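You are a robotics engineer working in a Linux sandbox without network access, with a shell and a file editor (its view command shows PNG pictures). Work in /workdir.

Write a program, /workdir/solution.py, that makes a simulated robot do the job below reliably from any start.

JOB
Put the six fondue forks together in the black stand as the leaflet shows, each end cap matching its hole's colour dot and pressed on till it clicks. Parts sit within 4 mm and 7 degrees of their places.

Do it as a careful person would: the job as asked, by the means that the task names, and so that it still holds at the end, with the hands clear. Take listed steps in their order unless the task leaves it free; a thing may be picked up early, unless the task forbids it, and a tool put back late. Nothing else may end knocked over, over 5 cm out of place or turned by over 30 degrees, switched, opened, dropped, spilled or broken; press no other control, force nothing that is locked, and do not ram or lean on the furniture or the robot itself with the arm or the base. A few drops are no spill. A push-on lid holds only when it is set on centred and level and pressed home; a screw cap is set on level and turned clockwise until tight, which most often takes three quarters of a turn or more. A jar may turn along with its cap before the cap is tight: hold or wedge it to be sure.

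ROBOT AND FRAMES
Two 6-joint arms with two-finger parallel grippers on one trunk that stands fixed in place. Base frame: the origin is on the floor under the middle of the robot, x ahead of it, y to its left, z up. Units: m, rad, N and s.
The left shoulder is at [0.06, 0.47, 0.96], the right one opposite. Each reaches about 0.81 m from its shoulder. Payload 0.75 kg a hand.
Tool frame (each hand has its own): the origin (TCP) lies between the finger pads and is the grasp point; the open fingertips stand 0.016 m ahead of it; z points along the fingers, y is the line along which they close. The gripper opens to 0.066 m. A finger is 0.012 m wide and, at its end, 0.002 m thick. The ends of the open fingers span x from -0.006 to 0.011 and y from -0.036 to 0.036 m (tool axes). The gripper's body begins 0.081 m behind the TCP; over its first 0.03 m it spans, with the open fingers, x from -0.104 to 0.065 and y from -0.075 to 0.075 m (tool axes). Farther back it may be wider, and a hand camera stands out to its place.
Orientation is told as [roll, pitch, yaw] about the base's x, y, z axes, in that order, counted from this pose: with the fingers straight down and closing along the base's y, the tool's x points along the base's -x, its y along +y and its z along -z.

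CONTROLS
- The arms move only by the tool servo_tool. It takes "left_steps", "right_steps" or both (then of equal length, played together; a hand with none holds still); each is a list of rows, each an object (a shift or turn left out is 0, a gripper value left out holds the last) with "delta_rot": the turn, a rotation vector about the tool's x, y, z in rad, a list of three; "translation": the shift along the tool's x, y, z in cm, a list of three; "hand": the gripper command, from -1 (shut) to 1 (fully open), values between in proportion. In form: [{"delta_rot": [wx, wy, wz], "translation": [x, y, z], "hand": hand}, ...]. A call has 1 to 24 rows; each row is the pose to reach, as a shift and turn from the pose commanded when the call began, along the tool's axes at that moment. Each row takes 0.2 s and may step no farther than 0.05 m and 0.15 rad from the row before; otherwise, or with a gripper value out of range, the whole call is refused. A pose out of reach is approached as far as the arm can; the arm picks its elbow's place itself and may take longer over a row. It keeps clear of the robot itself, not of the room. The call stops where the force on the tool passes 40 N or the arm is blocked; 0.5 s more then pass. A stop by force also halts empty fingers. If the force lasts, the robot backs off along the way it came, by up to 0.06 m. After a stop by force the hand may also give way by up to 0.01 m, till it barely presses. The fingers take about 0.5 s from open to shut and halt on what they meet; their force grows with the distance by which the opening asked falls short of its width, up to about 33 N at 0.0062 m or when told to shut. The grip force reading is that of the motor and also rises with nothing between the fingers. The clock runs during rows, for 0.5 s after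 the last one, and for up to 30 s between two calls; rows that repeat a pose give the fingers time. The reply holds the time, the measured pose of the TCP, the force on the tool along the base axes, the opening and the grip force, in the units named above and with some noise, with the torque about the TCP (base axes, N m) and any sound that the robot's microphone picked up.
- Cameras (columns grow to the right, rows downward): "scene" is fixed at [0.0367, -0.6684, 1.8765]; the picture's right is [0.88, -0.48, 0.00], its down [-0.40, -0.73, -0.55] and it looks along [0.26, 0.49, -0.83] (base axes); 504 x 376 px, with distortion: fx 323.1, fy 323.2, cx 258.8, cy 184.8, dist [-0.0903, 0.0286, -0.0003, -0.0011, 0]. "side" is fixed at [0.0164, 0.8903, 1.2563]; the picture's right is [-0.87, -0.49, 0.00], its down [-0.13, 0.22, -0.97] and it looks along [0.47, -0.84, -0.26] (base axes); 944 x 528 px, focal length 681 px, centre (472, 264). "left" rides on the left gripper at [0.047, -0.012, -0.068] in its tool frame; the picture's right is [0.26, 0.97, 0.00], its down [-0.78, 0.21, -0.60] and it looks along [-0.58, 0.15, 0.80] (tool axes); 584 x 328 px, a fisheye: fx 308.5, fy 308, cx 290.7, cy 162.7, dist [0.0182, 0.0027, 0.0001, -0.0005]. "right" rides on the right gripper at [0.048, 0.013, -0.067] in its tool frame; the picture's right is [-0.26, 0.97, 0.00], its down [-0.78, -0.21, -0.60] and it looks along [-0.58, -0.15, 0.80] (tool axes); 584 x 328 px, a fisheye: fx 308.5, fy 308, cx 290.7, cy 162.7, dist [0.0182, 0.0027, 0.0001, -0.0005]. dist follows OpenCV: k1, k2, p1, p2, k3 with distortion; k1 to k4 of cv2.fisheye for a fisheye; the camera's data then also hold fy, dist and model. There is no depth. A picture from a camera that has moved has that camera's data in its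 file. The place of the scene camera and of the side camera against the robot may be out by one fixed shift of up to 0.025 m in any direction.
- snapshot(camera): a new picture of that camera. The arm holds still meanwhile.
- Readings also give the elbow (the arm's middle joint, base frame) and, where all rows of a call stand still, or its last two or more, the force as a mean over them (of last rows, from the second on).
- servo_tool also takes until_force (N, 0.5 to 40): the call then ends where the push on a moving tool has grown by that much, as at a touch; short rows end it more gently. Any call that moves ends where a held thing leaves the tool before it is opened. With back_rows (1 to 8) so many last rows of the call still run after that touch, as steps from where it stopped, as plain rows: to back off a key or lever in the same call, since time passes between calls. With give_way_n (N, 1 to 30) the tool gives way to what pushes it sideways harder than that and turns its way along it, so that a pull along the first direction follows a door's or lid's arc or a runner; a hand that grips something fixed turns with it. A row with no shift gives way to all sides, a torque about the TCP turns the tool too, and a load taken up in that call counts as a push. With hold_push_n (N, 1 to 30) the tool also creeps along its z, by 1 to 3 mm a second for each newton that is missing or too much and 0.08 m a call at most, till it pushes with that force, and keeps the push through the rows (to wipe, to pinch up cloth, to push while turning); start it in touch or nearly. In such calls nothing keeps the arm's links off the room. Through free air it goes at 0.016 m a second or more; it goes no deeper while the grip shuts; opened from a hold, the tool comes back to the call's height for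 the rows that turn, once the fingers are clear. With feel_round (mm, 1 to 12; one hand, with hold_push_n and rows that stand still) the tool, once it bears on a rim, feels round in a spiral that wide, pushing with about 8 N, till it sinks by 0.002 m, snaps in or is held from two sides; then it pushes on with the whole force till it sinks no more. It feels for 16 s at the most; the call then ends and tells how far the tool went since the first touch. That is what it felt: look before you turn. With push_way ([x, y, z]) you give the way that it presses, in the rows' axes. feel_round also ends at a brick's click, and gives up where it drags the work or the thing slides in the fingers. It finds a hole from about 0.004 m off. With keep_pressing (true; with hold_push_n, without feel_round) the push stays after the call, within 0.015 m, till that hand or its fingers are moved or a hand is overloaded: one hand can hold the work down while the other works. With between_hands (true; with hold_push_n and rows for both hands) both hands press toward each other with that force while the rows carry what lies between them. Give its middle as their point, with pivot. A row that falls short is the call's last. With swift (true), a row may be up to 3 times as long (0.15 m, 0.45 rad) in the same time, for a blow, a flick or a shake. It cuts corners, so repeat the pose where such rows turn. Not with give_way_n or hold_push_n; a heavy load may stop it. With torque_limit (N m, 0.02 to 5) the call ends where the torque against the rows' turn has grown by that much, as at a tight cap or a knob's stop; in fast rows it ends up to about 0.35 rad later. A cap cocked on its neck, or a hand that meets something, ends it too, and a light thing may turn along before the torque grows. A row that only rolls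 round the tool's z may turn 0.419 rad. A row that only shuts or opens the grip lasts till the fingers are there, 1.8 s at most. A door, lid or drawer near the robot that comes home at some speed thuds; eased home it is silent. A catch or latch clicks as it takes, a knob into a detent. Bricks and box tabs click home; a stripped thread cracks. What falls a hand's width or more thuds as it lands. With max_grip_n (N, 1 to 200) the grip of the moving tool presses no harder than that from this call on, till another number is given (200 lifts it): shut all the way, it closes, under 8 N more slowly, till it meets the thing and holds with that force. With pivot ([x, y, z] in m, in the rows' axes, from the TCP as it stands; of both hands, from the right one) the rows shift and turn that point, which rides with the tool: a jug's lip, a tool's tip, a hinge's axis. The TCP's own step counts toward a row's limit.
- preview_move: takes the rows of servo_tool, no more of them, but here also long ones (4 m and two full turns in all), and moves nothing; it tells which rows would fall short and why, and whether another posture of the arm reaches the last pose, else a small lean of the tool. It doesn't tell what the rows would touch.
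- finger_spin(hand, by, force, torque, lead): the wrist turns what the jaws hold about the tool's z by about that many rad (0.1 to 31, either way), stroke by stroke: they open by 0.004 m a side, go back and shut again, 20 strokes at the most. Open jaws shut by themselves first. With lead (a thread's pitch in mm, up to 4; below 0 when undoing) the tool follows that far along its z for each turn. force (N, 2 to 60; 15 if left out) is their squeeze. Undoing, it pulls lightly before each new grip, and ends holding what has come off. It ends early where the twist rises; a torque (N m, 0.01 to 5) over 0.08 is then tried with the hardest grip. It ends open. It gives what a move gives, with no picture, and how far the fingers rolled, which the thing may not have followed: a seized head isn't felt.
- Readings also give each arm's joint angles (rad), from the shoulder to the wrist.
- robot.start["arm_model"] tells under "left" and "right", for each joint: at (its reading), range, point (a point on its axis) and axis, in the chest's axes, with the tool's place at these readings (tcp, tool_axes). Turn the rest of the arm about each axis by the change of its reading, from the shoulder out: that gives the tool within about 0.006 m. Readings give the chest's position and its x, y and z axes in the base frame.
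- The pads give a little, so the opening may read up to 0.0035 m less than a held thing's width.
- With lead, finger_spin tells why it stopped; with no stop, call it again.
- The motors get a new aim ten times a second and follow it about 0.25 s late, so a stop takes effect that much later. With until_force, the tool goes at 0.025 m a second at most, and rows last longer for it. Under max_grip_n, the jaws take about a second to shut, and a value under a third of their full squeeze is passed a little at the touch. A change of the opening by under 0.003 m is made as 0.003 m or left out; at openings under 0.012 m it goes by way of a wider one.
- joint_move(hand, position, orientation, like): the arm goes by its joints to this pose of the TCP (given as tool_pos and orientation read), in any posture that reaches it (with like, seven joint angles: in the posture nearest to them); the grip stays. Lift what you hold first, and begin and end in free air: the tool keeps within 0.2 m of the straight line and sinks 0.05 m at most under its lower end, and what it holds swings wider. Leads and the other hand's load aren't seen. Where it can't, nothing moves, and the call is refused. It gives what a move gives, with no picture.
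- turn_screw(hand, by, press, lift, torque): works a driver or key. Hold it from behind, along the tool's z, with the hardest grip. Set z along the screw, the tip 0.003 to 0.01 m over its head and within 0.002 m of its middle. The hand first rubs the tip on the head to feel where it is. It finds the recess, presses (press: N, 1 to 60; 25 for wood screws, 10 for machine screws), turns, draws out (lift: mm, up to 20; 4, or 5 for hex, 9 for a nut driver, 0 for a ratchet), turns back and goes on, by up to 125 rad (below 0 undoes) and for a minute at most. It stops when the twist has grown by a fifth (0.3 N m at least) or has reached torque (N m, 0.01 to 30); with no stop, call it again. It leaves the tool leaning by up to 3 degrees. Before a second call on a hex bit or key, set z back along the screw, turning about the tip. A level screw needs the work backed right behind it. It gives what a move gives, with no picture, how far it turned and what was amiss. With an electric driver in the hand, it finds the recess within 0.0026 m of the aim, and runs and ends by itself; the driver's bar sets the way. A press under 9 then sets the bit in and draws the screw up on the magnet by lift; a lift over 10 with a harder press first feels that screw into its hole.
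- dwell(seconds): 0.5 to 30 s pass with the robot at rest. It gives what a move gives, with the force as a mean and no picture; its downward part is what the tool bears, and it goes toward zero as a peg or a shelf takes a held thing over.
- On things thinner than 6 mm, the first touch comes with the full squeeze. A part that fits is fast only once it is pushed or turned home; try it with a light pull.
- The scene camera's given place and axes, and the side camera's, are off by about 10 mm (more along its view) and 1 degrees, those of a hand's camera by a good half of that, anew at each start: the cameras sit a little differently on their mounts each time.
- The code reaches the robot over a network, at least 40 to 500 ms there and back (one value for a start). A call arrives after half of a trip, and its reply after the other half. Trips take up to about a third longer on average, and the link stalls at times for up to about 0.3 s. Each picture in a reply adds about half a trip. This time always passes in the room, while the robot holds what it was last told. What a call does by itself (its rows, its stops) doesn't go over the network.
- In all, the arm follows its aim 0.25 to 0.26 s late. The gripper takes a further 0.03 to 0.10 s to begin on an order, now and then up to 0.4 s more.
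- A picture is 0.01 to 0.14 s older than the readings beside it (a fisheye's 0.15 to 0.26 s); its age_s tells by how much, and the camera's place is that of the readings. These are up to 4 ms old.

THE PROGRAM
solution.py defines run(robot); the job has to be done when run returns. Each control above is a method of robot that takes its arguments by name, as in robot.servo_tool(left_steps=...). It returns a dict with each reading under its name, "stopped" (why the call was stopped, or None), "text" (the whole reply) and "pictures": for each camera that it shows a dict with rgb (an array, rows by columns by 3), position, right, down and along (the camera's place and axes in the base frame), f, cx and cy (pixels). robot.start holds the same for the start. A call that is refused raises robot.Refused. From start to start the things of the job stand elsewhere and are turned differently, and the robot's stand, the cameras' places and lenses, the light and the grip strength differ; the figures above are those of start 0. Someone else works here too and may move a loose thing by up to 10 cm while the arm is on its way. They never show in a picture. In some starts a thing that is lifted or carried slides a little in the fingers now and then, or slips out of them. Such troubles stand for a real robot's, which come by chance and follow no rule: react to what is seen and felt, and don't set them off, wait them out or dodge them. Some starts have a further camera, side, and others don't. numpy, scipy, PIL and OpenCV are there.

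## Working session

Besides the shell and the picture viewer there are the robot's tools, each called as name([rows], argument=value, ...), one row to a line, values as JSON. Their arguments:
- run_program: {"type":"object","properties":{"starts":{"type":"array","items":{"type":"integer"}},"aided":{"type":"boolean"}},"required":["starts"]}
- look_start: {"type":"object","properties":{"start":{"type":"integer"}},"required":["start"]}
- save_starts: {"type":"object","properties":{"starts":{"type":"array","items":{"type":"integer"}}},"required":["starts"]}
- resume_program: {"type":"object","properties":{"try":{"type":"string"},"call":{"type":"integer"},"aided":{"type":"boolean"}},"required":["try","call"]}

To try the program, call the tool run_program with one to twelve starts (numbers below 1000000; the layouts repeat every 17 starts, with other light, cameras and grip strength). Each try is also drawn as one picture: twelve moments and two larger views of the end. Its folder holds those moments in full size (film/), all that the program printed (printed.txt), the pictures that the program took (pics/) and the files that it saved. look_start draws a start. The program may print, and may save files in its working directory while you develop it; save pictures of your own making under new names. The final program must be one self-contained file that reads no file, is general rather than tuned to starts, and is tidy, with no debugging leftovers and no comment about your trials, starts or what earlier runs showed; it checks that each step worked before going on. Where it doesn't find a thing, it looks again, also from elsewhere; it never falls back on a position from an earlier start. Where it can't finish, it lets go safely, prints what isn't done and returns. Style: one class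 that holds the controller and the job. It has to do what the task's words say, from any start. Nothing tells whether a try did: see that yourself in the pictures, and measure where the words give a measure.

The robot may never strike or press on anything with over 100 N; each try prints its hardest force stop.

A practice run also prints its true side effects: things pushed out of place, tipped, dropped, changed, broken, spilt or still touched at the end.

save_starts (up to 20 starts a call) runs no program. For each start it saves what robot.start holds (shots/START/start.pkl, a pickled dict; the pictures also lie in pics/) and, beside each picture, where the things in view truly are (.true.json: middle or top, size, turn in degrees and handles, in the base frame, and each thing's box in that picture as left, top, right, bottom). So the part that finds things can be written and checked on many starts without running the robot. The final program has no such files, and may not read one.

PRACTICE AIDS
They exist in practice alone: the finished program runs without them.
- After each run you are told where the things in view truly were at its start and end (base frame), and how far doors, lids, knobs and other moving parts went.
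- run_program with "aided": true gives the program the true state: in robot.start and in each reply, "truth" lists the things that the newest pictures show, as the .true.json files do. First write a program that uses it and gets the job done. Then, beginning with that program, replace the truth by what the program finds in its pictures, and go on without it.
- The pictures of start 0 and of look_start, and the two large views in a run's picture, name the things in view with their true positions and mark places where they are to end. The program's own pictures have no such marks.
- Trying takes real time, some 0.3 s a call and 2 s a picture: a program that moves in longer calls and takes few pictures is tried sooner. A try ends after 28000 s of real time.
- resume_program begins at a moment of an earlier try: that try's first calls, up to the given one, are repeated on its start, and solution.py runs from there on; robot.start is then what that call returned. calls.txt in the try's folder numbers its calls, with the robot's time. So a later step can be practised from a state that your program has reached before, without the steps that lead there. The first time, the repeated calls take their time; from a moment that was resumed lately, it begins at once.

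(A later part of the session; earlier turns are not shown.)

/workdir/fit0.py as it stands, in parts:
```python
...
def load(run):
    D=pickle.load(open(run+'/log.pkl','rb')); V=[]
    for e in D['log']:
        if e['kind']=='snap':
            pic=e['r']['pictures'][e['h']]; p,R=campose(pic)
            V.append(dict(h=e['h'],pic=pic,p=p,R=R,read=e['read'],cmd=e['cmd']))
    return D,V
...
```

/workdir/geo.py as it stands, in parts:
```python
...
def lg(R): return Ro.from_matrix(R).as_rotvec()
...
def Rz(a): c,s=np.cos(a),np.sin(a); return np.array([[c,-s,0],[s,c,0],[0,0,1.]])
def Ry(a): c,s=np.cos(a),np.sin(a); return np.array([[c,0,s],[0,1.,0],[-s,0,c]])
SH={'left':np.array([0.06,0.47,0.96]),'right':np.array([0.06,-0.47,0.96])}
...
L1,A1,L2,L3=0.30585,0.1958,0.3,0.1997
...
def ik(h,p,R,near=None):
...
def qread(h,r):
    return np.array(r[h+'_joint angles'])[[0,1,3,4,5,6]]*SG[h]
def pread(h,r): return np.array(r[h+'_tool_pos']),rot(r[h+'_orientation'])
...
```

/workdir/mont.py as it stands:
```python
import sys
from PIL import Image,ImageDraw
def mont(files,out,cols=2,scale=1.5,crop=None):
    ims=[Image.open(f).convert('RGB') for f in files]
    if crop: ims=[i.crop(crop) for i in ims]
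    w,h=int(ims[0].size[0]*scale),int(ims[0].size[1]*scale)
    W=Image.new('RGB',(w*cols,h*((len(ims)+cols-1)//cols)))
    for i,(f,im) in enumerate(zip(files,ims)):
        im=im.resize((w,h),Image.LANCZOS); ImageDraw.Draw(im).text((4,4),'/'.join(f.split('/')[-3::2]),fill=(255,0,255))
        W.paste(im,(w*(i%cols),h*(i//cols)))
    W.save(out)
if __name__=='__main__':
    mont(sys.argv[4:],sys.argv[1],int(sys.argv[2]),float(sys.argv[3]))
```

```bash
cd /workdir; cat > t7.py <<'E'
from geo import *
np.set_printoptions(precision=1,suppress=True,linewidth=190)
def jac(h,q,pt):
    A=Rz(q[0]); e=SH[h]+A@Ry(q[1]+A1)@[0,0,L1]; B=A@Ry(q[1]+q[2]); w=e+B[:,2]*L2; C=B@Rz(q[3]); R=C@Ry(q[4])@Rz(q[5])
    ax=[A[:,2],A[:,1],A[:,1],B[:,2],C[:,1],R[:,2]]; o=[SH[h],SH[h],e,w,w,w]
    return ax,o,e,w,B,R
for run in ('1','5','12'):
    D=pickle.load(open(f'runs/005_start{run}/log.pkl','rb'))
    for h in SH:
        E=[e for e in D['log'] if e['kind']=='jp' and e['h']==h]
        qc=np.array([e['qc'] for e in E]); qr=np.array([ik(h,*pread(h,e['r']),e['qc']) for e in E]); q2=np.array([qread(h,e['r']) for e in E])
        print(run,h,'ik-vs-read',1000*(qr-q2).mean(0),1000*(qr-q2).std(0))
        if run=='1':
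            for i in range(1,len(E)):
                print(i,np.round(qc[i],2),(qc[i]-qc[i-1])*1000,(qc[i]-qr[i])*1000)
E
python3 t7.py
```

```text
1 left ik-vs-read [-0.2  0.1 -0.1  0.7 -1.  -1.4] [0.9 0.7 1.  1.7 1.1 1.8]
1 [-1.2 -0.1  1.5 -0.3  1.3  0.9] [ -32.  -119.1  382.1 -100.4  -35.7  231.5] [ -6.  -28.3   5.4  -3.5  -5.9   3.4]
2 [-1.2 -0.2  1.9 -0.4  0.6  0.6] [  66.5 -124.7  463.1 -131.  -710.5 -240.6] [  3.4 -24.1   1.4  -8.6  -9.9   2.7]
3 [-1.4  0.5  1.1 -0.   1.4 -0.1] [-193.8  664.5 -864.3  441.2  823.5 -766.4] [ -5.4  -7.8 -21.1   1.    4.8  -2. ]
4 [-1.4  0.1  1.8 -0.1  0.4  0.2] [ -59.7 -350.7  726.6 -152.3 -998.5  321.3] [ -7.3 -28.   -3.5   4.6  -5.2  -3.7]
5 [-1.6 -0.1  1.5  0.3  1.1 -0.3] [-192.6 -235.2 -310.   418.9  756.5 -530.2] [ -5.  -19.5 -21.    3.5  -0.   -4.6]
6 [-1.3 -0.3  1.8  0.2  0.7  0.1] [ 301.4 -233.8  290.9  -87.  -486.4  463.5] [  6.  -19.3  -4.9  -4.4  -3.6   9.7]
7 [-1.3 -0.2  2.   0.1  0.6  0.2] [  36.   147.1  187.1 -111.5  -37.   111.3] [  7.2  -6.3   2.4  -1.9 -10.1   5.1]
8 [-1.4  0.   1.4 -0.   1.   0.1] [ -99.9  208.1 -588.3  -67.9  350.5 -168.9] [ -3.6  -3.3 -26.   -4.7   3.8  -1.5]
9 [-1.2  0.1  1.4 -0.1  1.4  0.1] [190.9 127.1   4.3 -76.1 470.6  16. ] [  1.1  -2.4 -12.4  -0.3   2.7  -1.8]
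10 [-1.   0.1  1.4 -0.9  0.8  0.8] [ 186.2  -93.5   74.9 -840.1 -604.9  688.2] [  3.3 -24.   -7.7  -2.1  -5.    0.4]
11 [-1.3  0.   1.2 -0.3  1.1  0.6] [-275.1  -34.4 -258.6  592.7  221.1 -147.7] [ -5.5 -21.8 -31.1   4.4   6.1  -8.3]
12 [-1.3 -0.   1.5  0.   1.  -0. ] [ -14.8  -58.8  288.8  350.4  -78.9 -620.8] [ -2.2 -21.1 -10.2  -5.7   0.7  -0.8]
13 [-1.6  0.1  1.6  0.4  1.  -0.9] [-301.    81.2  102.4  406.6  -16.5 -852.1] [-2.1 -6.1 -3.   4.9 -3.4 -4.6]
14 [-1.4 -0.1  1.6  0.1  0.9 -0.6] [ 186.   -95.8   23.8 -286.4  -62.2  311.2] [  3.7 -25.8  -2.2  -1.   -6.4   3.3]
15 [-1.4 -0.1  1.7  0.2  0.8 -0.2] [  -1.   -70.1   71.5   64.2 -115.9  385.1] [  2.8 -21.3  -4.5   0.   -5.7   6.1]
16 [-1.3 -0.2  1.8 -0.2  0.5  0.6] [ 134.4  -62.4  108.5 -453.9 -323.5  766.1] [  5.4 -23.   -1.5 -11.9  -4.9  10.3]
17 [-1.4  0.4  1.   0.3  0.8 -0.4] [-142.8  595.7 -762.3  547.2  390.5 -979.1] [ -4.8  -8.8 -21.4  -1.2   1.1   0.8]
18 [-1.2 -0.   1.5 -0.6  0.8  0.7] [ 247.  -437.1  507.5 -862.3    2.9 1042.9] [  4.9 -22.6  -8.5  -3.6  -0.1   4.6]
19 [-1.4 -0.1  1.8  0.1  0.8 -0.4] [ -181.2   -39.1   297.9   626.2   -95.8 -1034.8] [ -1.7 -23.4  -1.8  -2.8  -6.    5.1]
20 [-1.6 -0.1  2.   0.7  0.5 -1. ] [-272.5  -14.7  124.8  608.9 -248.4 -596.1] [ -0.1 -23.3  -5.   -3.8  -6.6   6.4]
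21 [-1.4 -0.2  1.9  0.5  0.6 -1. ] [ 192.2  -92.9  -26.7 -181.8  127.5    6.6] [  4.3 -17.4 -22.6   2.9  -2.9   2. ]
22 [-1.5  0.4  1.   0.1  1.3 -0.4] [ -13.2  530.8 -917.2 -433.2  680.3  566.6] [ -2.1  -3.8 -25.1   1.6   4.3   2.7]
23 [-1.8  0.1  1.1  0.8  1.1 -0.6] [-308.5 -254.3   58.6  748.7 -230.  -189.1] [ -1.5 -30.8   0.7   4.9  -6.4  -3.9]
24 [-1.6 -0.1  1.8  0.3  0.6 -0.6] [ 222.3 -210.8  744.7 -536.2 -473.7   18.6] [  6.6 -24.5  -3.6  -5.4  -5.8   7.9]
25 [-1.5 -0.1  1.8  0.3  0.6 -0.6] [2. 2. 2. 2. 2. 2.] [  5.9 -22.2  -6.3  -1.7  -1.3   7. ]
26 [-1.5 -0.1  1.8  0.3  0.6 -0.6] [2. 2. 2. 2. 2. 2.] [  4.1 -19.9  -3.8   2.3  -0.6   1.9]
27 [-1.5 -0.1  1.8  0.3  0.6 -0.6] [2. 2. 2. 2. 2. 2.] [  1.3 -18.7  -4.5  13.9   1.1 -10.6]
28 [-1.5 -0.1  1.8  0.3  0.6 -0.6] [2. 2. 2. 2. 2. 2.] [  3.2 -16.7  -4.6   2.9  -2.1   0.6]
29 [-1.5 -0.1  1.8  0.3  0.6 -0.6] [2. 2. 2. 2. 2. 2.] [ -0.9 -14.2  -6.9   5.9   0.5  -5.7]
30 [-1.5 -0.1  1.8  0.3  0.6 -0.6] [2. 2. 2. 2. 2. 2.] [  0.7 -12.   -5.6  11.3   0.3  -8.4]
31 [-1.5 -0.1  1.8  0.3  0.6 -0.6] [2. 2. 2. 2. 2. 2.] [  3.4 -10.   -6.3  -9.2  -0.8   9.8]
32 [-1.5 -0.1  1.8  0.3  0.6 -0.6] [2. 2. 2. 2. 2. 2.] [ 4.5 -8.  -5.   0.1 -8.4  6.3]
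33 [-1.5 -0.1  1.8  0.3  0.6 -0.6] [2. 2. 2. 2. 2. 2.] [ 5.3 -6.7 -3.3 -0.8 -4.2  3.9]
34 [-1.5 -0.1  1.8  0.3  0.6 -0.5] [2. 2. 2. 2. 2. 2.] [ 4.  -5.3 -1.3  5.8 -4.1 -2.5]
35 [-1.5 -0.1  1.8  0.3  0.6 -0.5] [2. 2. 2. 2. 2. 2.] [ 1.9 -3.1 -6.8  7.6  1.6 -4.5]
36 [-1.5 -0.1  1.8  0.3  0.6 -0.5] [2. 2. 2. 2. 2. 2.] [ 2.9 -4.6 -4.3  5.3  0.1 -2.3]
37 [-1.5 -0.1  1.8  0.3  0.6 -0.5] [-2. -2. -2. -2. -2. -2.] [-0.1 -7.5 -6.1  0.4 -2.5 -3.9]
38 [-1.5 -0.1  1.8  0.3  0.6 -0.5] [-2. -2. -2. -2. -2. -2.] [-1.5 -9.3 -8.7 -1.6 -3.8 -4. ]
39 [-1.5 -0.1  1.8  0.3  0.6 -0.6] [-2. -2. -2. -2. -2. -2.] [ -3.3 -11.5 -10.2  -2.7 -10.   -2.7]
40 [-1.5 -0.1  1.8  0.3  0.6 -0.6] [-2. -2. -2. -2. -2. -2.] [ -3.1 -12.7 -13.6  -4.5  -8.3   6.8]
41 [-1.5 -0.1  1.8  0.3  0.6 -0.6] [-2. -2. -2. -2. -2. -2.] [ -3.8 -14.4 -15.7   7.8 -11.7  -1.5]
42 [-1.5 -0.1  1.8  0.3  0.6 -0.6] [-2. -2. -2. -2. -2. -2.] [ -3.8 -17.1 -15.6  -2.    1.1   3.2]
43 [-1.5 -0.1  1.8  0.3  0.6 -0.6] [-2. -2. -2. -2. -2. -2.] [ -3.6 -19.8 -15.   -3.6  -7.7  -0.1]
44 [-1.5 -0.1  1.8  0.3  0.6 -0.6] [-2. -2. -2. -2. -2. -2.] [ -5.1 -20.4 -14.7   8.5  -9.1  -9.4]
45 [-1.5 -0.1  1.8  0.3  0.6 -0.6] [-2. -2. -2. -2. -2. -2.] [ -0.3 -23.  -12.6   2.5 -11.1  -0.1]
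46 [-1.5 -0.1  1.8  0.3  0.6 -0.6] [-2. -2. -2. -2. -2. -2.] [ -2.4 -24.  -12.6   0.8 -10.2  -2.4]
47 [-1.5 -0.1  1.8  0.3  0.6 -0.6] [-2. -2. -2. -2. -2. -2.] [ -1.4 -23.8 -13.4   5.   -9.5  -2. ]
48 [-1.6 -0.1  1.8  0.3  0.6 -0.6] [-2. -2. -2. -2. -2. -2.] [ -2.7 -21.9 -15.1   1.9 -10.   -1.3]
49 [-1.5 -0.1  1.8  0.3  0.6 -0.6] [2. 2. 2. 2. 2. 2.] [ -2.7 -18.6 -12.1  -1.3  -4.9   0.5]
50 [-1.5 -0.1  1.8  0.3  0.6 -0.6] [2. 2. 2. 2. 2. 2.] [  0.3 -15.5 -11.2  -3.   -1.6   7.2]
51 [-1.5 -0.1  1.8  0.3  0.6 -0.6] [2. 2. 2. 2. 2. 2.] [  2.6 -14.1  -8.5  -8.2  -3.5   9.8]
52 [-1.5 -0.1  1.8  0.3  0.6 -0.6] [2. 2. 2. 2. 2. 2.] [  4.8 -11.4  -7.3  -6.5  -7.4  12.4]
53 [-1.5 -0.1  1.8  0.3  0.6 -0.6] [2. 2. 2. 2. 2. 2.] [ 4.5 -9.2 -5.4  5.3 -4.3 -4.9]
54 [-1.5 -0.1  1.8  0.3  0.6 -0.6] [2. 2. 2. 2. 2. 2.] [ 7.1 -8.1 -7.8 -1.  -1.6  5.4]
55 [-1.5 -0.1  1.8  0.3  0.6 -0.6] [2. 2. 2. 2. 2. 2.] [ 7.9 -6.6 -7.6 -2.6 -4.9  7.8]
56 [-1.5 -0.1  1.8  0.3  0.6 -0.6] [2. 2. 2. 2. 2. 2.] [ 6.4 -3.  -9.4  0.5  1.2  3.1]
57 [-1.5 -0.1  1.8  0.3  0.6 -0.6] [2. 2. 2. 2. 2. 2.] [ 3.8 -2.2 -5.9  6.1 -2.8 -3.9]
58 [-1.5 -0.1  1.8  0.3  0.6 -0.5] [2. 2. 2. 2. 2. 2.] [ 3.4 -2.8 -4.7  6.9 -4.3 -6.3]
59 [-1.5 -0.1  1.8  0.3  0.6 -0.5] [2. 2. 2. 2. 2. 2.] [ 5.4 -1.5 -5.7 -4.7 -4.3  7.4]
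60 [-1.5 -0.1  1.8  0.3  0.6 -0.5] [2. 2. 2. 2. 2. 2.] [ 4.9 -1.6 -4.1 -0.2 -2.9  2.8]
61 [-1.1 -0.4  1.7  0.1  1.1 -0.3] [ 368.  -347.6 -140.1 -148.8  425.6  270. ] [ -0.9 -15.5 -17.4   3.4  -1.9  -2.8]
62 [-0.8 -0.8  1.6 -0.   1.5  0. ] [ 368.  -347.6 -140.1 -148.8  425.6  270. ] [-35.7  -5.8  -7.9  29.3  -9.3 -23.6]
1 right ik-vs-read [ 0.1  0.1  0.1  0.7 -1.   0.2] [0.9 0.8 1.  1.4 1.2 1.5]
1 [ 1.4 -0.3  1.7 -0.2  0.6  0. ] [ 420.7 -302.3  373.3 -852.3 -512.9 1017.5] [  4.1 -15.6  -7.9  -1.8  -3.4   6. ]
2 [ 1.4  0.1  1.3 -0.1  1.2  0.3] [  -8.4  355.7 -373.3  163.1  610.8  280.5] [ -0.5  -7.3 -16.9   2.4   0.1   6. ]
3 [1.4 0.2 1.5 0.  1.1 0.3] [ -52.6  110.1  218.7   54.2 -109.9   30.4] [-1.5 -8.2 -3.3 -0.1  1.5  5.5]
4 [ 1.4  0.1  1.4 -0.3  0.5  0.4] [   1.1  -79.5  -63.7 -349.  -528.8   73.1] [ -0.5 -26.1 -22.7 -13.6  -4.8   4.2]
5 [ 1.4  0.1  1.  -0.2  1.2  0.3] [   5.7  -30.1 -465.5  161.1  658.4  -53.1] [  3.7 -17.  -15.4  -0.4  -8.8  -2.4]
6 [ 1.4 -0.   1.6  0.   1.   0. ] [ -23.4  -98.2  593.7  220.3 -181.7 -322.8] [ -5.8 -21.7  -5.3   6.6  -2.5 -13.6]
7 [ 1.3 -0.1  1.5  0.7  0.9 -0.6] [ -91.7  -44.7  -63.9  647.2 -164.8 -571.6] [ -4.5 -17.5 -24.9   1.3  -0.2   0. ]
8 [ 1.1 -0.2  1.6  0.4  0.8 -0.2] [-133.5 -164.2  100.3 -279.2  -31.3  303.3] [ -5.1 -24.1   2.2  -1.4  -6.8   5.5]
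9 [ 1.5  0.6  0.8 -0.1  1.5  0.7] [ 405.8  855.4 -797.2 -483.9  711.   913.2] [  5.3 -16.9  -8.5  -5.9   0.5  12.3]
10 [ 1.2 -0.1  1.1  0.3  1.4 -0.1] [-367.8 -714.4  337.4  412.7 -184.5 -823.1] [ -6.7 -24.1   1.8   6.5  -4.9 -10.7]
11 [ 1.2  0.3  1.2  0.2  1.3 -0.6] [  82.5  412.7   66.7 -131.1  -51.  -455.5] [  6.6  -1.4 -12.9   0.    2.3  -3.4]
12 [ 1.3  0.   1.1  0.2  1.6 -0. ] [  53.8 -288.9 -131.7  -47.6  283.7  569.6] [  8.5 -24.5 -17.4  -1.4   2.   12.9]
13 [ 1.7  0.5  0.9 -0.7  0.9  0.7] [ 364.2  515.2 -176.2 -871.7 -669.5  746.9] [  3.  -12.3  -9.  -12.5  -9.5  15.5]
14 [ 1.4 -0.3  1.8 -0.5  0.8  0.8] [-271.  -791.9  887.6  251.7 -133.3   52.5] [ -3.1 -21.3   2.6  -4.8  -8.    5.4]
15 [ 1.6 -0.   1.8 -0.5  0.7  0.4] [ 161.5  212.8  -13.1  -74.9  -82.1 -352. ] [  5.2  -5.1 -13.1  -6.5   4.6  -5.9]
16 [ 1.5 -0.1  1.8 -0.2  0.9  0.7] [-36.3 -86.7  23.6 358.5 178.3 249.9] [ -6.7 -23.7  -1.2   1.6  -2.2   1.2]
17 [ 1.3 -0.   1.5  0.4  0.7 -0.4] [ -250.     92.4  -307.1   537.8  -139.7 -1021.2] [ -1.3  -9.2 -11.7   0.8  -8.3  -5.2]
18 [ 1.3  0.3  1.2  0.4  0.9 -0.9] [  43.5  387.1 -320.3   76.2  196.9 -514.9] [  4.7 -13.4 -10.6   4.5  -6.1  -9.4]
19 [ 1.1 -0.2  2.1  1.1  0.7 -1.5] [-176.4 -553.8  911.   644.9 -210.1 -664. ] [ -6.2 -20.8   2.4  18.5  -0.7 -13.5]
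20 [ 1.2  0.2  1.6  0.6  0.4 -0.7] [  48.7  406.5 -498.1 -444.9 -286.4  831.2] [  5.4  -8.6 -18.5  -4.4  -4.7  12.3]
21 [ 1.4 -0.3  1.8 -0.2  0.6  0.1] [ 153.2 -510.   259.  -829.3  171.1  801.3] [  8.5 -16.1  -8.   -5.8   2.1   9.6]
22 [ 1.1  0.1  1.2  0.7  1.1 -0.7] [-263.6  359.3 -591.   840.   471.  -819. ] [ -5.8  -2.6 -23.4   9.8   3.6  -3.8]
23 [ 1.2  0.1  1.1  0.2  1.5 -0.3] [  91.5   21.4 -181.6 -418.   406.5  381.7] [  6.2  -1.  -25.3   1.    1.8   3.8]
24 [ 1.3  0.   1.7  0.8  0.8 -1.3] [ 120.9  -55.3  653.4  567.6 -679.1 -925.9] [  4.6 -24.7  -2.8  10.1  -2.9 -10.8]
25 [ 1.3  0.   1.7  0.8  0.8 -1.3] [2. 2. 2. 2. 2. 2.] [  5.6 -22.5  -7.    1.2   2.8  -1.6]
26 [ 1.3  0.   1.7  0.8  0.8 -1.3] [2. 2. 2. 2. 2. 2.] [  3.5 -20.7  -5.4   2.9   2.5   1.7]
27 [ 1.3  0.   1.7  0.8  0.8 -1.3] [2. 2. 2. 2. 2. 2.] [  4.3 -19.2  -3.6   4.8  -5.2   2.5]
28 [ 1.3  0.   1.7  0.8  0.8 -1.3] [2. 2. 2. 2. 2. 2.] [  3.5 -16.3  -3.7   7.7   0.1   1.4]
29 [ 1.3  0.   1.7  0.8  0.8 -1.3] [2. 2. 2. 2. 2. 2.] [  3.6 -15.3  -5.4   6.5   1.9   7.6]
30 [ 1.3  0.   1.7  0.8  0.8 -1.3] [2. 2. 2. 2. 2. 2.] [  5.7 -13.3  -2.8   7.   -2.9   6.6]
31 [ 1.3  0.   1.7  0.8  0.8 -1.3] [2. 2. 2. 2. 2. 2.] [  4.1 -11.2  -1.1   8.2  -0.6   4.8]
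32 [ 1.3  0.   1.7  0.8  0.8 -1.3] [2. 2. 2. 2. 2. 2.] [ 5.7 -8.9 -6.8  0.3  5.   9.1]
33 [ 1.3  0.   1.7  0.8  0.8 -1.2] [2. 2. 2. 2. 2. 2.] [ 2.7 -6.6 -7.7  5.2  7.   3.8]
34 [ 1.3  0.   1.8  0.8  0.8 -1.2] [2. 2. 2. 2. 2. 2.] [ 1.8 -5.1 -5.5 10.6  3.2 -1.1]
35 [ 1.3  0.   1.8  0.8  0.8 -1.2] [2. 2. 2. 2. 2. 2.] [ 2.7 -3.5 -9.7  1.3 -1.8  2.2]
36 [ 1.3  0.   1.8  0.8  0.8 -1.2] [2. 2. 2. 2. 2. 2.] [ 5.2 -5.8 -6.6  5.1 -2.3  2. ]
37 [ 1.3  0.   1.8  0.8  0.8 -1.2] [-2. -2. -2. -2. -2. -2.] [  3.1  -6.9 -10.2   2.8  -3.7  -2.1]
38 [ 1.3  0.   1.8  0.8  0.8 -1.2] [-2. -2. -2. -2. -2. -2.] [  0.8  -8.6 -12.8  -0.4  -1.4  -2.1]
39 [ 1.3  0.   1.7  0.8  0.8 -1.2] [-2. -2. -2. -2. -2. -2.] [ -0.7 -11.2 -13.6  -2.6  -3.3   3.1]
40 [ 1.3  0.   1.7  0.8  0.8 -1.3] [-2. -2. -2. -2. -2. -2.] [ -3.3 -13.  -15.8   0.4  -0.1  -0.6]
41 [ 1.3  0.   1.7  0.8  0.8 -1.3] [-2. -2. -2. -2. -2. -2.] [ -3.3 -15.1 -14.8   7.2  -2.9  -2.5]
42 [ 1.3  0.   1.7  0.8  0.8 -1.3] [-2. -2. -2. -2. -2. -2.] [ -4.3 -16.8 -14.6   7.7  -4.6  -6.8]
43 [ 1.3  0.   1.7  0.8  0.8 -1.3] [-2. -2. -2. -2. -2. -2.] [ -4.9 -19.2 -17.1   4.5  -0.3  -6.2]
44 [ 1.3  0.   1.7  0.8  0.8 -1.3] [-2. -2. -2. -2. -2. -2.] [ -4.6 -20.7 -13.4   6.6  -2.1 -10.2]
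45 [ 1.3  0.   1.7  0.8  0.8 -1.3] [-2. -2. -2. -2. -2. -2.] [ -5.1 -22.7 -13.9   6.3  -0.1  -4.9]
46 [ 1.3  0.   1.7  0.8  0.8 -1.3] [-2. -2. -2. -2. -2. -2.] [ -7.3 -23.1 -16.1  10.9   1.   -9.2]
47 [ 1.3  0.   1.7  0.8  0.8 -1.3] [-2. -2. -2. -2. -2. -2.] [ -6.3 -25.3 -17.5   5.8   0.6  -9.7]
48 [ 1.3  0.   1.7  0.8  0.8 -1.3] [-2. -2. -2. -2. -2. -2.] [ -1.8 -23.4 -16.2  10.   -2.4  -4.2]
49 [ 1.3  0.   1.7  0.8  0.8 -1.3] [2. 2. 2. 2. 2. 2.] [  1.2 -21.2 -13.8   7.4  -3.9  -2.4]
50 [ 1.3  0.   1.7  0.8  0.8 -1.3] [2. 2. 2. 2. 2. 2.] [  3.3 -19.3 -10.9   9.4  -0.2  -0.9]
51 [ 1.3  0.   1.7  0.8  0.8 -1.3] [2. 2. 2. 2. 2. 2.] [  1.1 -17.8  -8.8   8.1   7.6   1.6]
52 [ 1.3  0.   1.7  0.8  0.8 -1.3] [2. 2. 2. 2. 2. 2.] [  2.9 -15.   -7.7   8.7  -2.1   0.3]
53 [ 1.3  0.   1.7  0.8  0.8 -1.3] [2. 2. 2. 2. 2. 2.] [  2.9 -14.8  -3.4   7.8  -0.2  -0.2]
54 [ 1.3  0.   1.7  0.8  0.8 -1.3] [2. 2. 2. 2. 2. 2.] [  3.1 -12.3  -4.8   6.2  -0.9   3.9]
55 [ 1.3  0.   1.7  0.8  0.8 -1.3] [2. 2. 2. 2. 2. 2.] [  3.7 -10.9  -4.9   3.5   0.9   4.9]
56 [ 1.3  0.   1.7  0.8  0.8 -1.3] [2. 2. 2. 2. 2. 2.] [ 3.5 -7.9 -5.3  9.3  2.8 -0.5]
57 [ 1.3  0.   1.7  0.8  0.8 -1.2] [2. 2. 2. 2. 2. 2.] [ 4.3 -7.1 -6.6  1.9  1.8  5.9]
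58 [ 1.3  0.   1.8  0.8  0.8 -1.2] [2. 2. 2. 2. 2. 2.] [ 1.4 -5.1 -4.1  9.1  2.9 -1.9]
59 [ 1.3  0.   1.8  0.8  0.8 -1.2] [2. 2. 2. 2. 2. 2.] [-0.6 -5.9 -3.  12.6  1.8 -5.2]
60 [ 1.3  0.   1.8  0.8  0.8 -1.2] [2. 2. 2. 2. 2. 2.] [ 1.5 -4.4 -1.6 13.7  4.  -3.1]
61 [ 1.1 -0.4  1.6  0.4  1.2 -0.6] [-266.3 -408.   -95.4 -409.8  326.5  623.6] [ -3.  -18.5 -14.7   1.3  -1.9   6.4]
62 [ 0.8 -0.8  1.6  0.   1.5 -0. ] [-266.3 -408.   -95.4 -409.8  326.5  623.6] [ 12.    0.8 -22.7  -7.8   2.2  13.6]
5 left ik-vs-read [-0.2  0.  -0.   0.9 -0.8 -1.5] [1.  0.6 0.9 2.  1.  2.3]
5 right ik-vs-read [-0.   0.2 -0.2  0.7 -0.6 -0. ] [0.9 0.8 1.  1.8 1.4 2. ]
12 left ik-vs-read [-0.1  0.2  0.2  0.7 -0.9 -1.2] [1.2 0.8 0.9 2.2 1.2 2.2]
12 right ik-vs-read [-0.1 -0.2  0.2  1.2 -0.9 -0.2] [0.8 0.7 1.  1.6 1.4 1.6]
```

```bash
cd /workdir; cat > t7.py <<'E'
from geo import *
np.set_printoptions(precision=1,suppress=True,linewidth=190)
for run,h in (('1','left'),('5','right'),('12','right')):
    D=pickle.load(open(f'runs/005_start{run}/log.pkl','rb'))
    E=[e for e in D['log'] if e['kind']=='jp' and e['h']==h]
    for i in range(24,52):
        e=E[i]; p,R=pread(h,e['r']); pc,Rc=e['cmd'][h]
        print(i,(qread(h,e['r'])-qread(h,E[24]['r']))*1000,(p-pread(h,E[24]['r'])[0])*1000,(p-pc)*1000,lg(R@Rc.T)*1000,e['r'][h+'_wrist_force'],e['r']['time_s'])
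print(E[30]['r']['text'])
E
python3 t7.py
```

```text
24 [0. 0. 0. 0. 0. 0.] [0. 0. 0.] [ -2.2  -1.9 -13.8] [32.4  0.8 -0.6] [-1.1, -5.4, 1.2] 97.9
25 [ 4. -2.  7. -4. -3.  4.] [ 1.   0.7 -1.6] [ -2.5  -1.6 -13.4] [28.5  4.  -1.1] [-1.7, -5.5, 0.7] 99.5
26 [ 6. -2.  7. -2. -3.  9.] [ 2.6  1.  -1.5] [ -2.1  -1.8 -11.2] [23.9  4.3 -2.3] [-1.1, -5.2, 0.9] 101.1
27 [ 11.  -2.   9. -13.   0.  23.] [ 3.8  1.7 -3.4] [ -2.2  -1.6 -11.1] [23.6  6.9 -6.6] [-1.8, -4.0, 1.0] 102.7
28 [13. -2. 10. -2.  2. 17.] [ 5.5  2.8 -4.6] [ -1.7  -0.9 -10.2] [23.1  3.9 -1.8] [-0.9, -4.6, 2.4] 104.2
29 [18. -2. 14. -2.  4. 23.] [ 8.2  3.9 -6.2] [-0.2 -0.3 -9.8] [21.5  2.5 -2.2] [-0.3, -4.1, 1.2] 105.8
30 [18. -2. 16. -4.  5. 26.] [ 8.1  4.4 -6.8] [-1.6 -0.4 -8.4] [18.4  6.  -4.6] [0.0, -3.4, 1.6] 107.5
31 [18. -2. 17. 15. 11. 12.] [10.4  5.3 -7.7] [-0.5  0.  -7.3] [15.6 -1.6  2. ] [0.1, -1.4, 1.0] 109.1
32 [20. -2. 19.  8. 18. 19.] [10.4  6.9 -9.5] [-1.8  1.1 -7.1] [19.9  4.8  2.3] [0.4, 0.1, -0.1] 110.7
33 [20. -2. 19. 13. 16. 19.] [11.2  6.6 -9.5] [-2.2  0.2 -5.1] [13.2  2.2 -1.5] [0.7, -0.8, 1.5] 112.3
34 [23.  0. 19. 10. 18. 28.] [ 12.3   7.  -10.2] [-2.3  0.1 -3.8] [10.8  4.2 -3.5] [-0.9, 0.2, 1.2] 113.8
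35 [27.  0. 26.  6. 16. 35.] [ 14.    8.2 -12.9] [-1.8  0.7 -4.5] [ 9.   4.9 -4. ] [-0.1, -1.0, 2.1] 115.4
36 [28.  4. 26. 13. 19. 33.] [ 15.1   8.3 -14.6] [-2.   0.2 -4.2] [ 9.   4.1 -3.5] [-0.3, 0.2, 1.6] 117.0
37 [28.  4. 28. 19. 18. 30.] [ 15.9   8.3 -14.9] [ 0.1  0.8 -6.5] [16.7 -1.6 -1.9] [0.6, -0.8, 2.1] 118.6
38 [28.  4. 28. 17. 18. 30.] [ 15.6   8.3 -15. ] [ 1.   1.4 -8.6] [22.5 -3.5 -0.6] [0.3, 0.7, 0.6] 120.1
39 [28.  4. 28. 17. 21. 26.] [ 15.6   8.8 -15.4] [  2.2   2.4 -11. ] [31.8 -3.6  3.8] [-0.1, 1.0, -0.8] 121.7
40 [27.  4. 28. 15. 18. 16.] [ 14.4   8.5 -15.2] [  2.2   2.7 -12.8] [33.1  1.2  9.4] [0.4, -1.1, -0.1] 123.3
41 [23.  4. 28.  3. 19. 19.] [ 12.2   8.7 -15.7] [  1.3   3.4 -15.3] [41.2  7.8  7.4] [0.3, 0.3, -2.7] 124.9
42 [23.  4. 26.  8.  4. 16.] [ 11.6   5.9 -13. ] [  1.9   1.1 -14.6] [31.   1.5  5.4] [0.5, -0.7, -0.9] 126.5
43 [20.  4. 24.  8.  9. 16.] [ 10.8   6.2 -13.1] [  2.4   2.  -16.7] [42.3 -2.4  5. ] [1.2, 0.6, -1.9] 128.1
44 [20.  4. 21. -6. 11. 24.] [  9.    5.8 -11.8] [  1.8   2.1 -17.4] [45.2  2.9  2.5] [-0.2, 0.0, -1.8] 129.6
45 [13.  4. 17. -2. 11. 12.] [  6.3   4.6 -10.2] [  0.3   1.3 -17.9] [46.2  3.3  3.7] [-0.1, 0.7, -2.9] 131.4
46 [13.  2. 16. -2.  7. 12.] [ 6.2  3.9 -8.5] [  1.5   1.1 -18.2] [46.8  0.1  3.7] [0.5, -0.5, -1.6] 133.0
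47 [ 9.  0. 14. -7.  5.  9.] [ 4.   3.4 -6.8] [  0.5   1.1 -18.6] [46.6  4.5  3.5] [0.0, -0.3, -2.8] 134.6
48 [ 9. -3. 14. -7.  2.  9.] [ 3.7  3.5 -4.6] [  1.5   1.6 -18.4] [46.8  1.8  4.8] [0.0, -2.0, -1.8] 136.1
49 [ 9. -5. 14.  3.  0.  2.] [ 5.1  3.1 -3. ] [  1.6   0.8 -14.8] [35.4 -0.1  4.1] [1.7, -2.2, -1.6] 137.7
50 [ 9. -5. 14.  3.  0.  4.] [ 5.   3.2 -2.6] [  0.3   0.4 -12.3] [27.   2.9  4.6] [-0.1, -3.5, 0.4] 139.3
51 [ 9. -5. 14. 10.  2.  2.] [ 5.8  3.5 -2.9] [ -0.2   0.2 -10.6] [24.4 -0.5  3.7] [1.4, -2.6, 0.8] 140.8
24 [0. 0. 0. 0. 0. 0.] [0. 0. 0.] [  2.7   1.9 -14.9] [-33.    6.1  -4. ] [1.2, 5.6, 1.8] 279.1
25 [ 3. -1.  5.  0. -5.  0.] [-1.5 -0.3 -0.7] [  2.7   1.8 -13.9] [-27.8   1.1  -3.8] [1.7, 5.9, 0.9] 281.0
26 [ 3. -1.  7.  8.  0. -3.] [-3.3 -0.8 -1.1] [  2.4   1.5 -12.6] [-23.    3.   -1.6] [1.9, 4.8, 2.0] 282.8
27 [ 9. -1.  7.  5.  2.  5.] [-4.8 -0.9 -1.4] [  2.3   1.6 -11.2] [-22.9   1.3  -3.4] [1.7, 2.3, -0.6] 284.6
28 [ 9. -1.  9.  5.  9.  5.] [-6.1 -2.1 -2.6] [  2.5   0.7 -10.7] [-23.1  -1.5  -1. ] [0.8, 0.8, 1.0] 286.4
29 [10. -1. 12.  5.  9.  9.] [-7.3 -2.6 -4. ] [  2.8   0.4 -10.4] [-21.3  -1.9  -2.8] [1.4, 2.9, 0.7] 288.3
30 [14. -1. 12.  5.  7. 12.] [-8.4 -2.4 -3.9] [ 3.2  0.9 -8.6] [-17.6  -4.8  -3.5] [1.2, 3.3, 1.3] 290.1
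31 [14. -1. 19. 19. 12.  4.] [-11.4  -3.5  -5.3] [ 1.6  0.  -8.3] [-16.5   0.8   2.9] [0.2, 1.8, 2.5] 291.9
32 [16. -1. 21. 12. 14. 12.] [-11.4  -4.9  -7.3] [ 3.1 -1.1 -8.6] [-18.6  -2.4  -2. ] [0.4, -0.6, -0.2] 293.8
33 [17. -1. 21. 17. 14. 12.] [-13.3  -4.3  -6.7] [ 2.7 -0.2 -6.3] [-11.2  -3.4  -3.4] [0.2, 2.0, 1.3] 295.6
34 [19. -1. 26. 19. 14. 18.] [-14.2  -5.4  -8.5] [ 3.2 -1.  -6.5] [-12.7  -2.2  -4.3] [-0.3, -0.3, 0.9] 297.4
35 [21.  2. 26. 22. 23. 18.] [-16.9  -6.1  -9.9] [ 2.  -1.4 -6.2] [-14.3  -0.9   0.7] [-0.3, -1.6, 0.8] 299.2
36 [22.  2. 30. 24. 19. 18.] [-17.4  -5.7 -10.9] [ 3.  -0.7 -5.5] [-9.6 -4.7 -3.5] [0.3, 1.1, 1.6] 301.1
37 [22.  4. 30. 24. 23. 18.] [-17.8  -6.3 -11.9] [ 1.1 -1.6 -8.2] [-18.5   1.6   3. ] [-0.8, -3.0, 0.1] 302.9
38 [22.  4. 30. 24. 23. 14.] [-17.8  -6.3 -11.9] [-0.4 -1.9 -9.9] [-22.8   4.9   5.4] [0.3, -0.3, 0.5] 304.7
39 [22.  4. 30. 22. 17. 14.] [-17.2  -5.7 -11.5] [ -1.2  -1.6 -11.1] [-25.1   5.6   3. ] [-0.5, -2.0, -0.3] 306.6
40 [22.  4. 30. 19. 14. 14.] [-16.4  -5.2 -11.5] [ -1.9  -1.4 -12.8] [-27.4   8.    3.1] [-0.8, -3.3, -1.1] 308.4
41 [22.  4. 30. 14. 10. 14.] [-14.8  -5.1 -12. ] [ -1.8  -1.6 -15. ] [-33.4   6.9   4.4] [-0.9, 0.0, -0.8] 310.3
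42 [19.  4. 26. 10. 16. 14.] [-14.2  -5.4 -11.4] [ -2.6  -2.1 -16.1] [-39.6   9.6   8.5] [0.1, -2.7, -2.2] 312.1
43 [17.  4. 26. 10.  9. 11.] [-12.2  -4.5 -10.9] [ -2.1  -1.5 -17.3] [-39.4  10.5   4.6] [-0.3, -1.4, -2.4] 313.9
44 [17.  4. 24. 10.  5. 11.] [-11.5  -3.6 -10. ] [ -2.9  -0.8 -18.1] [-40.   12.6   1.2] [-0.6, -0.4, -2.7] 315.8
45 [17.  4. 21.  8.  3. 11.] [-10.5  -3.   -9. ] [ -3.4  -0.5 -18.8] [-42.2  15.1   2.4] [-0.4, 1.1, -2.8] 317.6
46 [14.  4. 21.  7.  3.  4.] [-8.5 -3.1 -9.1] [ -2.8  -0.8 -20.6] [-45.6  12.6   4.6] [0.8, 1.0, -2.7] 319.4
47 [10.  2. 19.  5. -2. -2.] [-5.8 -2.7 -7.4] [ -1.6  -0.6 -20.6] [-43.7   9.9   4.1] [0.1, 1.0, -2.0] 321.3
48 [10.  0. 16. -4. -2.  4.] [-5.1 -2.4 -5.8] [ -2.4  -0.5 -20.7] [-46.6  10.3   4.7] [-0.3, -0.8, -2.6] 323.1
49 [10.  0. 16. -4. -7.  4.] [-4.2 -1.8 -5.5] [  0.    0.3 -18.7] [-37.3   3.4  -1.6] [1.2, 2.0, -1.5] 324.9
50 [10.  0. 16.  3. -2.  4.] [-5.3 -1.9 -5.2] [  0.4   0.4 -16.7] [-34.1   5.8   0.1] [0.3, 1.0, -1.5] 326.7
51 [10.  0. 16.  7.  0.  5.] [-6.2 -2.3 -5. ] [  0.9   0.2 -14.8] [-30.8   6.6  -1.7] [0.5, 2.5, 0.7] 328.6
24 [0. 0. 0. 0. 0. 0.] [0. 0. 0.] [  3.4   1.5 -14.4] [-35.4   6.   -5.5] [1.8, 6.2, 1.7] 266.5
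25 [ 3. -2.  7.  0. -7.  0.] [-1.3 -0.6 -1. ] [  3.6   1.1 -13.7] [-29.4  -0.1  -8.8] [2.3, 5.7, 0.3] 268.1
26 [ 3. -2.  7.  0. -2. -2.] [-2.2 -1.3 -1.3] [  4.2   0.6 -12.3] [-27.7  -2.3  -5.2] [1.0, 2.6, 0.7] 269.8
27 [ 3. -2.  7.  2.  7. -2.] [-4.3 -2.4 -2. ] [  3.5  -0.3 -11.3] [-28.   -3.5  -1.2] [1.3, 2.3, 0.5] 271.5
28 [ 9. -2.  9.  4.  1.  0.] [-6.  -1.7 -2.1] [ 3.3  0.7 -9.7] [-19.9  -5.6  -2.2] [1.3, 1.9, 0.4] 273.2
29 [10. -2. 12.  6.  5.  7.] [-7.5 -2.7 -3.5] [ 3.3 -0.1 -9.4] [-22.2  -4.1  -4.4] [0.4, 0.7, -0.6] 274.9
30 [12. -2. 12. 13.  7.  7.] [-9.4 -2.5 -3. ] [ 2.9  0.4 -7.2] [-16.4  -1.4  -4.2] [0.8, 1.3, 1.7] 276.6
31 [12. -2. 17. 21.  5.  0.] [-10.6  -3.1  -4.7] [ 3.1  0.  -7.2] [-11.   -3.1  -2.8] [1.2, 0.7, 1.0] 278.3
32 [16. -2. 19. 21. 15.  0.] [-12.8  -4.2  -5.6] [ 2.4 -0.8 -6.4] [-12.7  -3.7   2.7] [0.3, -1.5, 0.1] 280.0
33 [16. -2. 19. 20. 15.  5.] [-13.   -4.4  -5.7] [ 3.7 -0.7 -4.8] [-10.1  -6.6  -2.2] [1.1, -0.8, 0.4] 281.7
34 [19. -2. 19. 20. 15. 11.] [-15.   -4.6  -6.2] [ 3.1 -0.6 -3.7] [-8.9 -7.5 -2. ] [0.7, 0.1, 1.8] 283.4
35 [21.  1. 26. 30. 17.  7.] [-17.4  -5.   -9.2] [ 2.2 -0.7 -5. ] [-9.2 -2.9 -1.7] [0.0, 0.0, 1.5] 285.1
36 [21.  3. 28. 30. 17.  9.] [-17.5  -5.4 -10.4] [ 3.6 -0.8 -4.5] [-6.5 -5.7 -2.5] [0.6, -0.2, 2.1] 286.8
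37 [21.  3. 28. 28. 19.  9.] [-17.5  -5.5 -10.6] [ 2.1 -1.2 -6.4] [-13.5  -2.   -0.9] [1.2, 0.5, 0.8] 288.5
38 [21.  3. 28. 23. 21.  9.] [-17.1  -6.  -11.4] [ 1.  -2.  -8.9] [-20.3  -2.1   2. ] [0.3, -1.5, 0.3] 290.2
39 [21.  3. 28. 27. 14.  7.] [-16.6  -4.9 -10.7] [ 0.1 -1.2 -9.8] [-21.2   3.6   1.4] [-0.3, 0.9, 0.9] 291.9
40 [21.  3. 28. 27. 14.  7.] [-16.7  -5.  -10.8] [ -1.5  -1.6 -11.6] [-26.6   8.6   3.1] [-1.0, -0.4, -0.1] 293.6
41 [21.  3. 28. 14.  7.  7.] [-14.5  -4.8 -11.6] [ -0.8  -1.7 -14.1] [-30.8  -0.1   2. ] [-0.1, 0.1, -0.7] 295.3
42 [21.  3. 23. 18. 10. 11.] [-15.   -3.9  -9.8] [ -2.7  -1.  -14. ] [-33.6  10.    2.8] [-1.1, -1.3, -0.2] 296.9
43 [21.  3. 23. 16.  8. 11.] [-14.  -4. -10.] [ -3.2  -1.4 -15.9] [-39.   11.7   1.4] [-0.7, -1.6, -1.9] 298.6
44 [17.  3. 21. 14.  8.  2.] [-12.8  -3.7  -9. ] [ -3.5  -1.3 -16.6] [-38.9  10.9   7.9] [-1.3, -1.9, -3.3] 300.3
45 [17.  3. 19.  9.  5.  2.] [-11.5  -3.   -8.4] [ -3.7  -0.9 -17.7] [-41.9   9.5   8.9] [-0.1, 0.0, -1.5] 302.0
46 [16.  3. 16.  9.  1. -3.] [-9.6 -2.  -6.9] [ -3.2  -0.1 -17.9] [-38.9   8.6   8.2] [-1.0, 0.8, -1.6] 303.7
47 [10.  1. 14. 11. -4. -7.] [-7.1 -1.4 -5.2] [ -2.2   0.3 -17.9] [-37.   11.    2.3] [0.0, 2.5, -1.2] 305.4
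48 [10.  0. 14.  2. -6. -7.] [-5.5 -1.7 -5.4] [ -2.1  -0.2 -19.8] [-42.2   6.2   4.8] [0.4, 1.3, -1.7] 307.1
49 [10. -2. 14.  6.  1. -7.] [-7.2 -2.7 -4.9] [ -2.3  -1.  -17.6] [-40.2   6.9   7.7] [-1.3, -0.2, -3.4] 308.8
50 [10.  0. 14.  7.  1. -7.] [-7.4 -2.6 -4.7] [ -1.   -0.7 -15.7] [-34.9   3.4   7.5] [-0.3, -0.6, -2.0] 310.5
51 [10.  0. 14. 11.  7. -7.] [-8.2 -2.9 -4.8] [ -0.4  -0.8 -14.1] [-32.4   2.    8.2] [0.3, -0.7, -0.8] 312.2
time_s: 276.6
left_tool_pos: [0.1998, 0.3288, 1.2941]
left_orientation: [-0.006, -0.852, -0.784]
left_wrist_force: [-1.8, -1.1, -3.9]
left_mean force: [-1.08, -1.45, -3.23]
left_torque: [-0.06, -0.03, 0.04]
left_gripper_width: 0.066
left_gripper_force: 0.1
left_joint angles: [0.789, -0.771, 0.0, 1.571, 0.0, 1.492, 0.002]
left_elbow: [-0.057, 0.5879, 1.2161]
right_tool_pos: [0.0859, 0.0181, 1.0665]
right_orientation: [-0.124, -0.869, 2.215]
right_wrist_force: [0.8, 1.3, 1.7]
right_mean force: [0.45, 0.98, 1.46]
right_torque: [-0.01, -0.04, -0.08]
right_gripper_width: 0.066
right_gripper_force: 0.1
right_joint angles: [1.302, 0.042, 0.0, 1.74, 0.798, 0.819, -1.255]
right_elbow: [0.0791, -0.4011, 1.2571]
right joints allow a turn about the tool's z of: [4.189, -1.745]
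chest position: [-0.0, 0.0001, 0.96]
chest axes: [[1.0, 0.0, 0.0], [0.0, 1.0, 0.0], [0.0, 0.0, 1.0]]
```

```bash
cd /workdir; cat > t7.py <<'E'
from geo import *
np.set_printoptions(precision=1,suppress=True,linewidth=190)
def lev(h,q):
    A=Rz(q[0]); e=SH[h]+A@Ry(q[1]+A1)@[0,0,L1]; B=A@Ry(q[1]+q[2]); w=e+B[:,2]*L2; C=B@Rz(q[3]); R=C@Ry(q[4])@Rz(q[5])
    ax=[A[:,2],A[:,1],A[:,1],B[:,2],C[:,1],R[:,2]]; o=[SH[h],SH[h],e,w,w,w]
    f=lambda P:np.array([np.cross(a,P-b)[2] for a,b in zip(ax,o)])
    return f(e),f(w),f(w+R[:,2]*.1),f(w+R[:,2]*.1+R[:,0]*.1)-f(w+R[:,2]*.1)
for run in ('1','5','12'):
    D=pickle.load(open(f'runs/005_start{run}/log.pkl','rb'))
    for h in SH:
        E=[e for e in D['log'] if e['kind']=='jp' and e['h']==h][:25]
        qc=np.array([e['qc'] for e in E]); qr=np.array([ik(h,*pread(h,e['r']),e['qc']) for e in E])
        d=(qc-qr)[1:]*1000; s=np.tanh(np.diff(qc,axis=0)/0.02); F=np.array([lev(h,q) for q in qr[1:]])
        out=''
        for j in range(6):
            cols=[s[:,j]]+{0:[],1:[F[:,0,j],F[:,2,j]],2:[F[:,2,j]],3:[F[:,2,j]],4:[F[:,2,j]],5:[F[:,3,j]]}[j]
            X=np.array(cols).T; x=np.linalg.lstsq(X,d[:,j],rcond=None)[0]; out+=f' | {x} {np.std(d[:,j]-X@x):.1f}'
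        print(run,h,out)
E
python3 t7.py; ls runs/005_start1/pics
```

```text
1 left  | [4.2] 1.9 | [10.1  6.1 32.6] 2.8 | [10.9 38.3] 3.6 | [ 1.5 30.3] 3.9 | [ 4.  26.4] 2.5 | [ 2.6 40.8] 4.0
1 right  | [5.2] 1.8 | [ 9.2 26.9 29.1] 3.4 | [ 7.1 27.9] 5.3 | [  3.1 135.3] 3.5 | [ 1.1 42.9] 3.7 | [7.5 5. ] 4.3
5 left  | [6.7] 2.1 | [11.3 44.4 27.7] 2.3 | [ 9.8 30.4] 3.9 | [  2.4 140.6] 3.1 | [ 2.1 71.5] 3.7 | [ 6.1 43.7] 3.5
5 right  | [5.3] 1.8 | [10.3 18.9 29.5] 3.3 | [ 8.5 33.5] 4.6 | [ 3.3 75.8] 4.1 | [ 1.4 45.1] 3.9 | [4.5 7.3] 4.5
12 left  | [5.5] 1.7 | [10.   5.8 32.7] 2.3 | [ 8.9 33.9] 3.0 | [ 3.3 82.8] 3.3 | [ 3.1 44. ] 3.3 | [  5.6 -41.5] 3.1
12 right  | [6.3] 1.9 | [10.2 26.6 28. ] 2.3 | [ 8.8 34.2] 3.5 | [  3.5 104.6] 4.6 | [ 3.3 18.8] 2.9 | [   8.3 -142.1] 4.4
000_left.json
000_left.png
000_right.json
000_right.png
000_scene.json
000_scene.png
000_side.json
000_side.png
168_left.json
168_left.png
169_right.json
169_right.png
173_left.json
173_left.png
174_right.json
174_right.png
178_left.json
178_left.png
179_right.json
179_right.png
```

```bash
cd /workdir; python3 mont.py v/m.png 2 1.5 runs/005_start1/pics/168_left.png runs/005_start1/pics/169_right.png runs/005_start1/pics/173_left.png runs/005_start1/pics/174_right.png runs/005_start1/pics/178_left.png runs/005_start1/pics/179_right.png
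```

```text
(no output)
```

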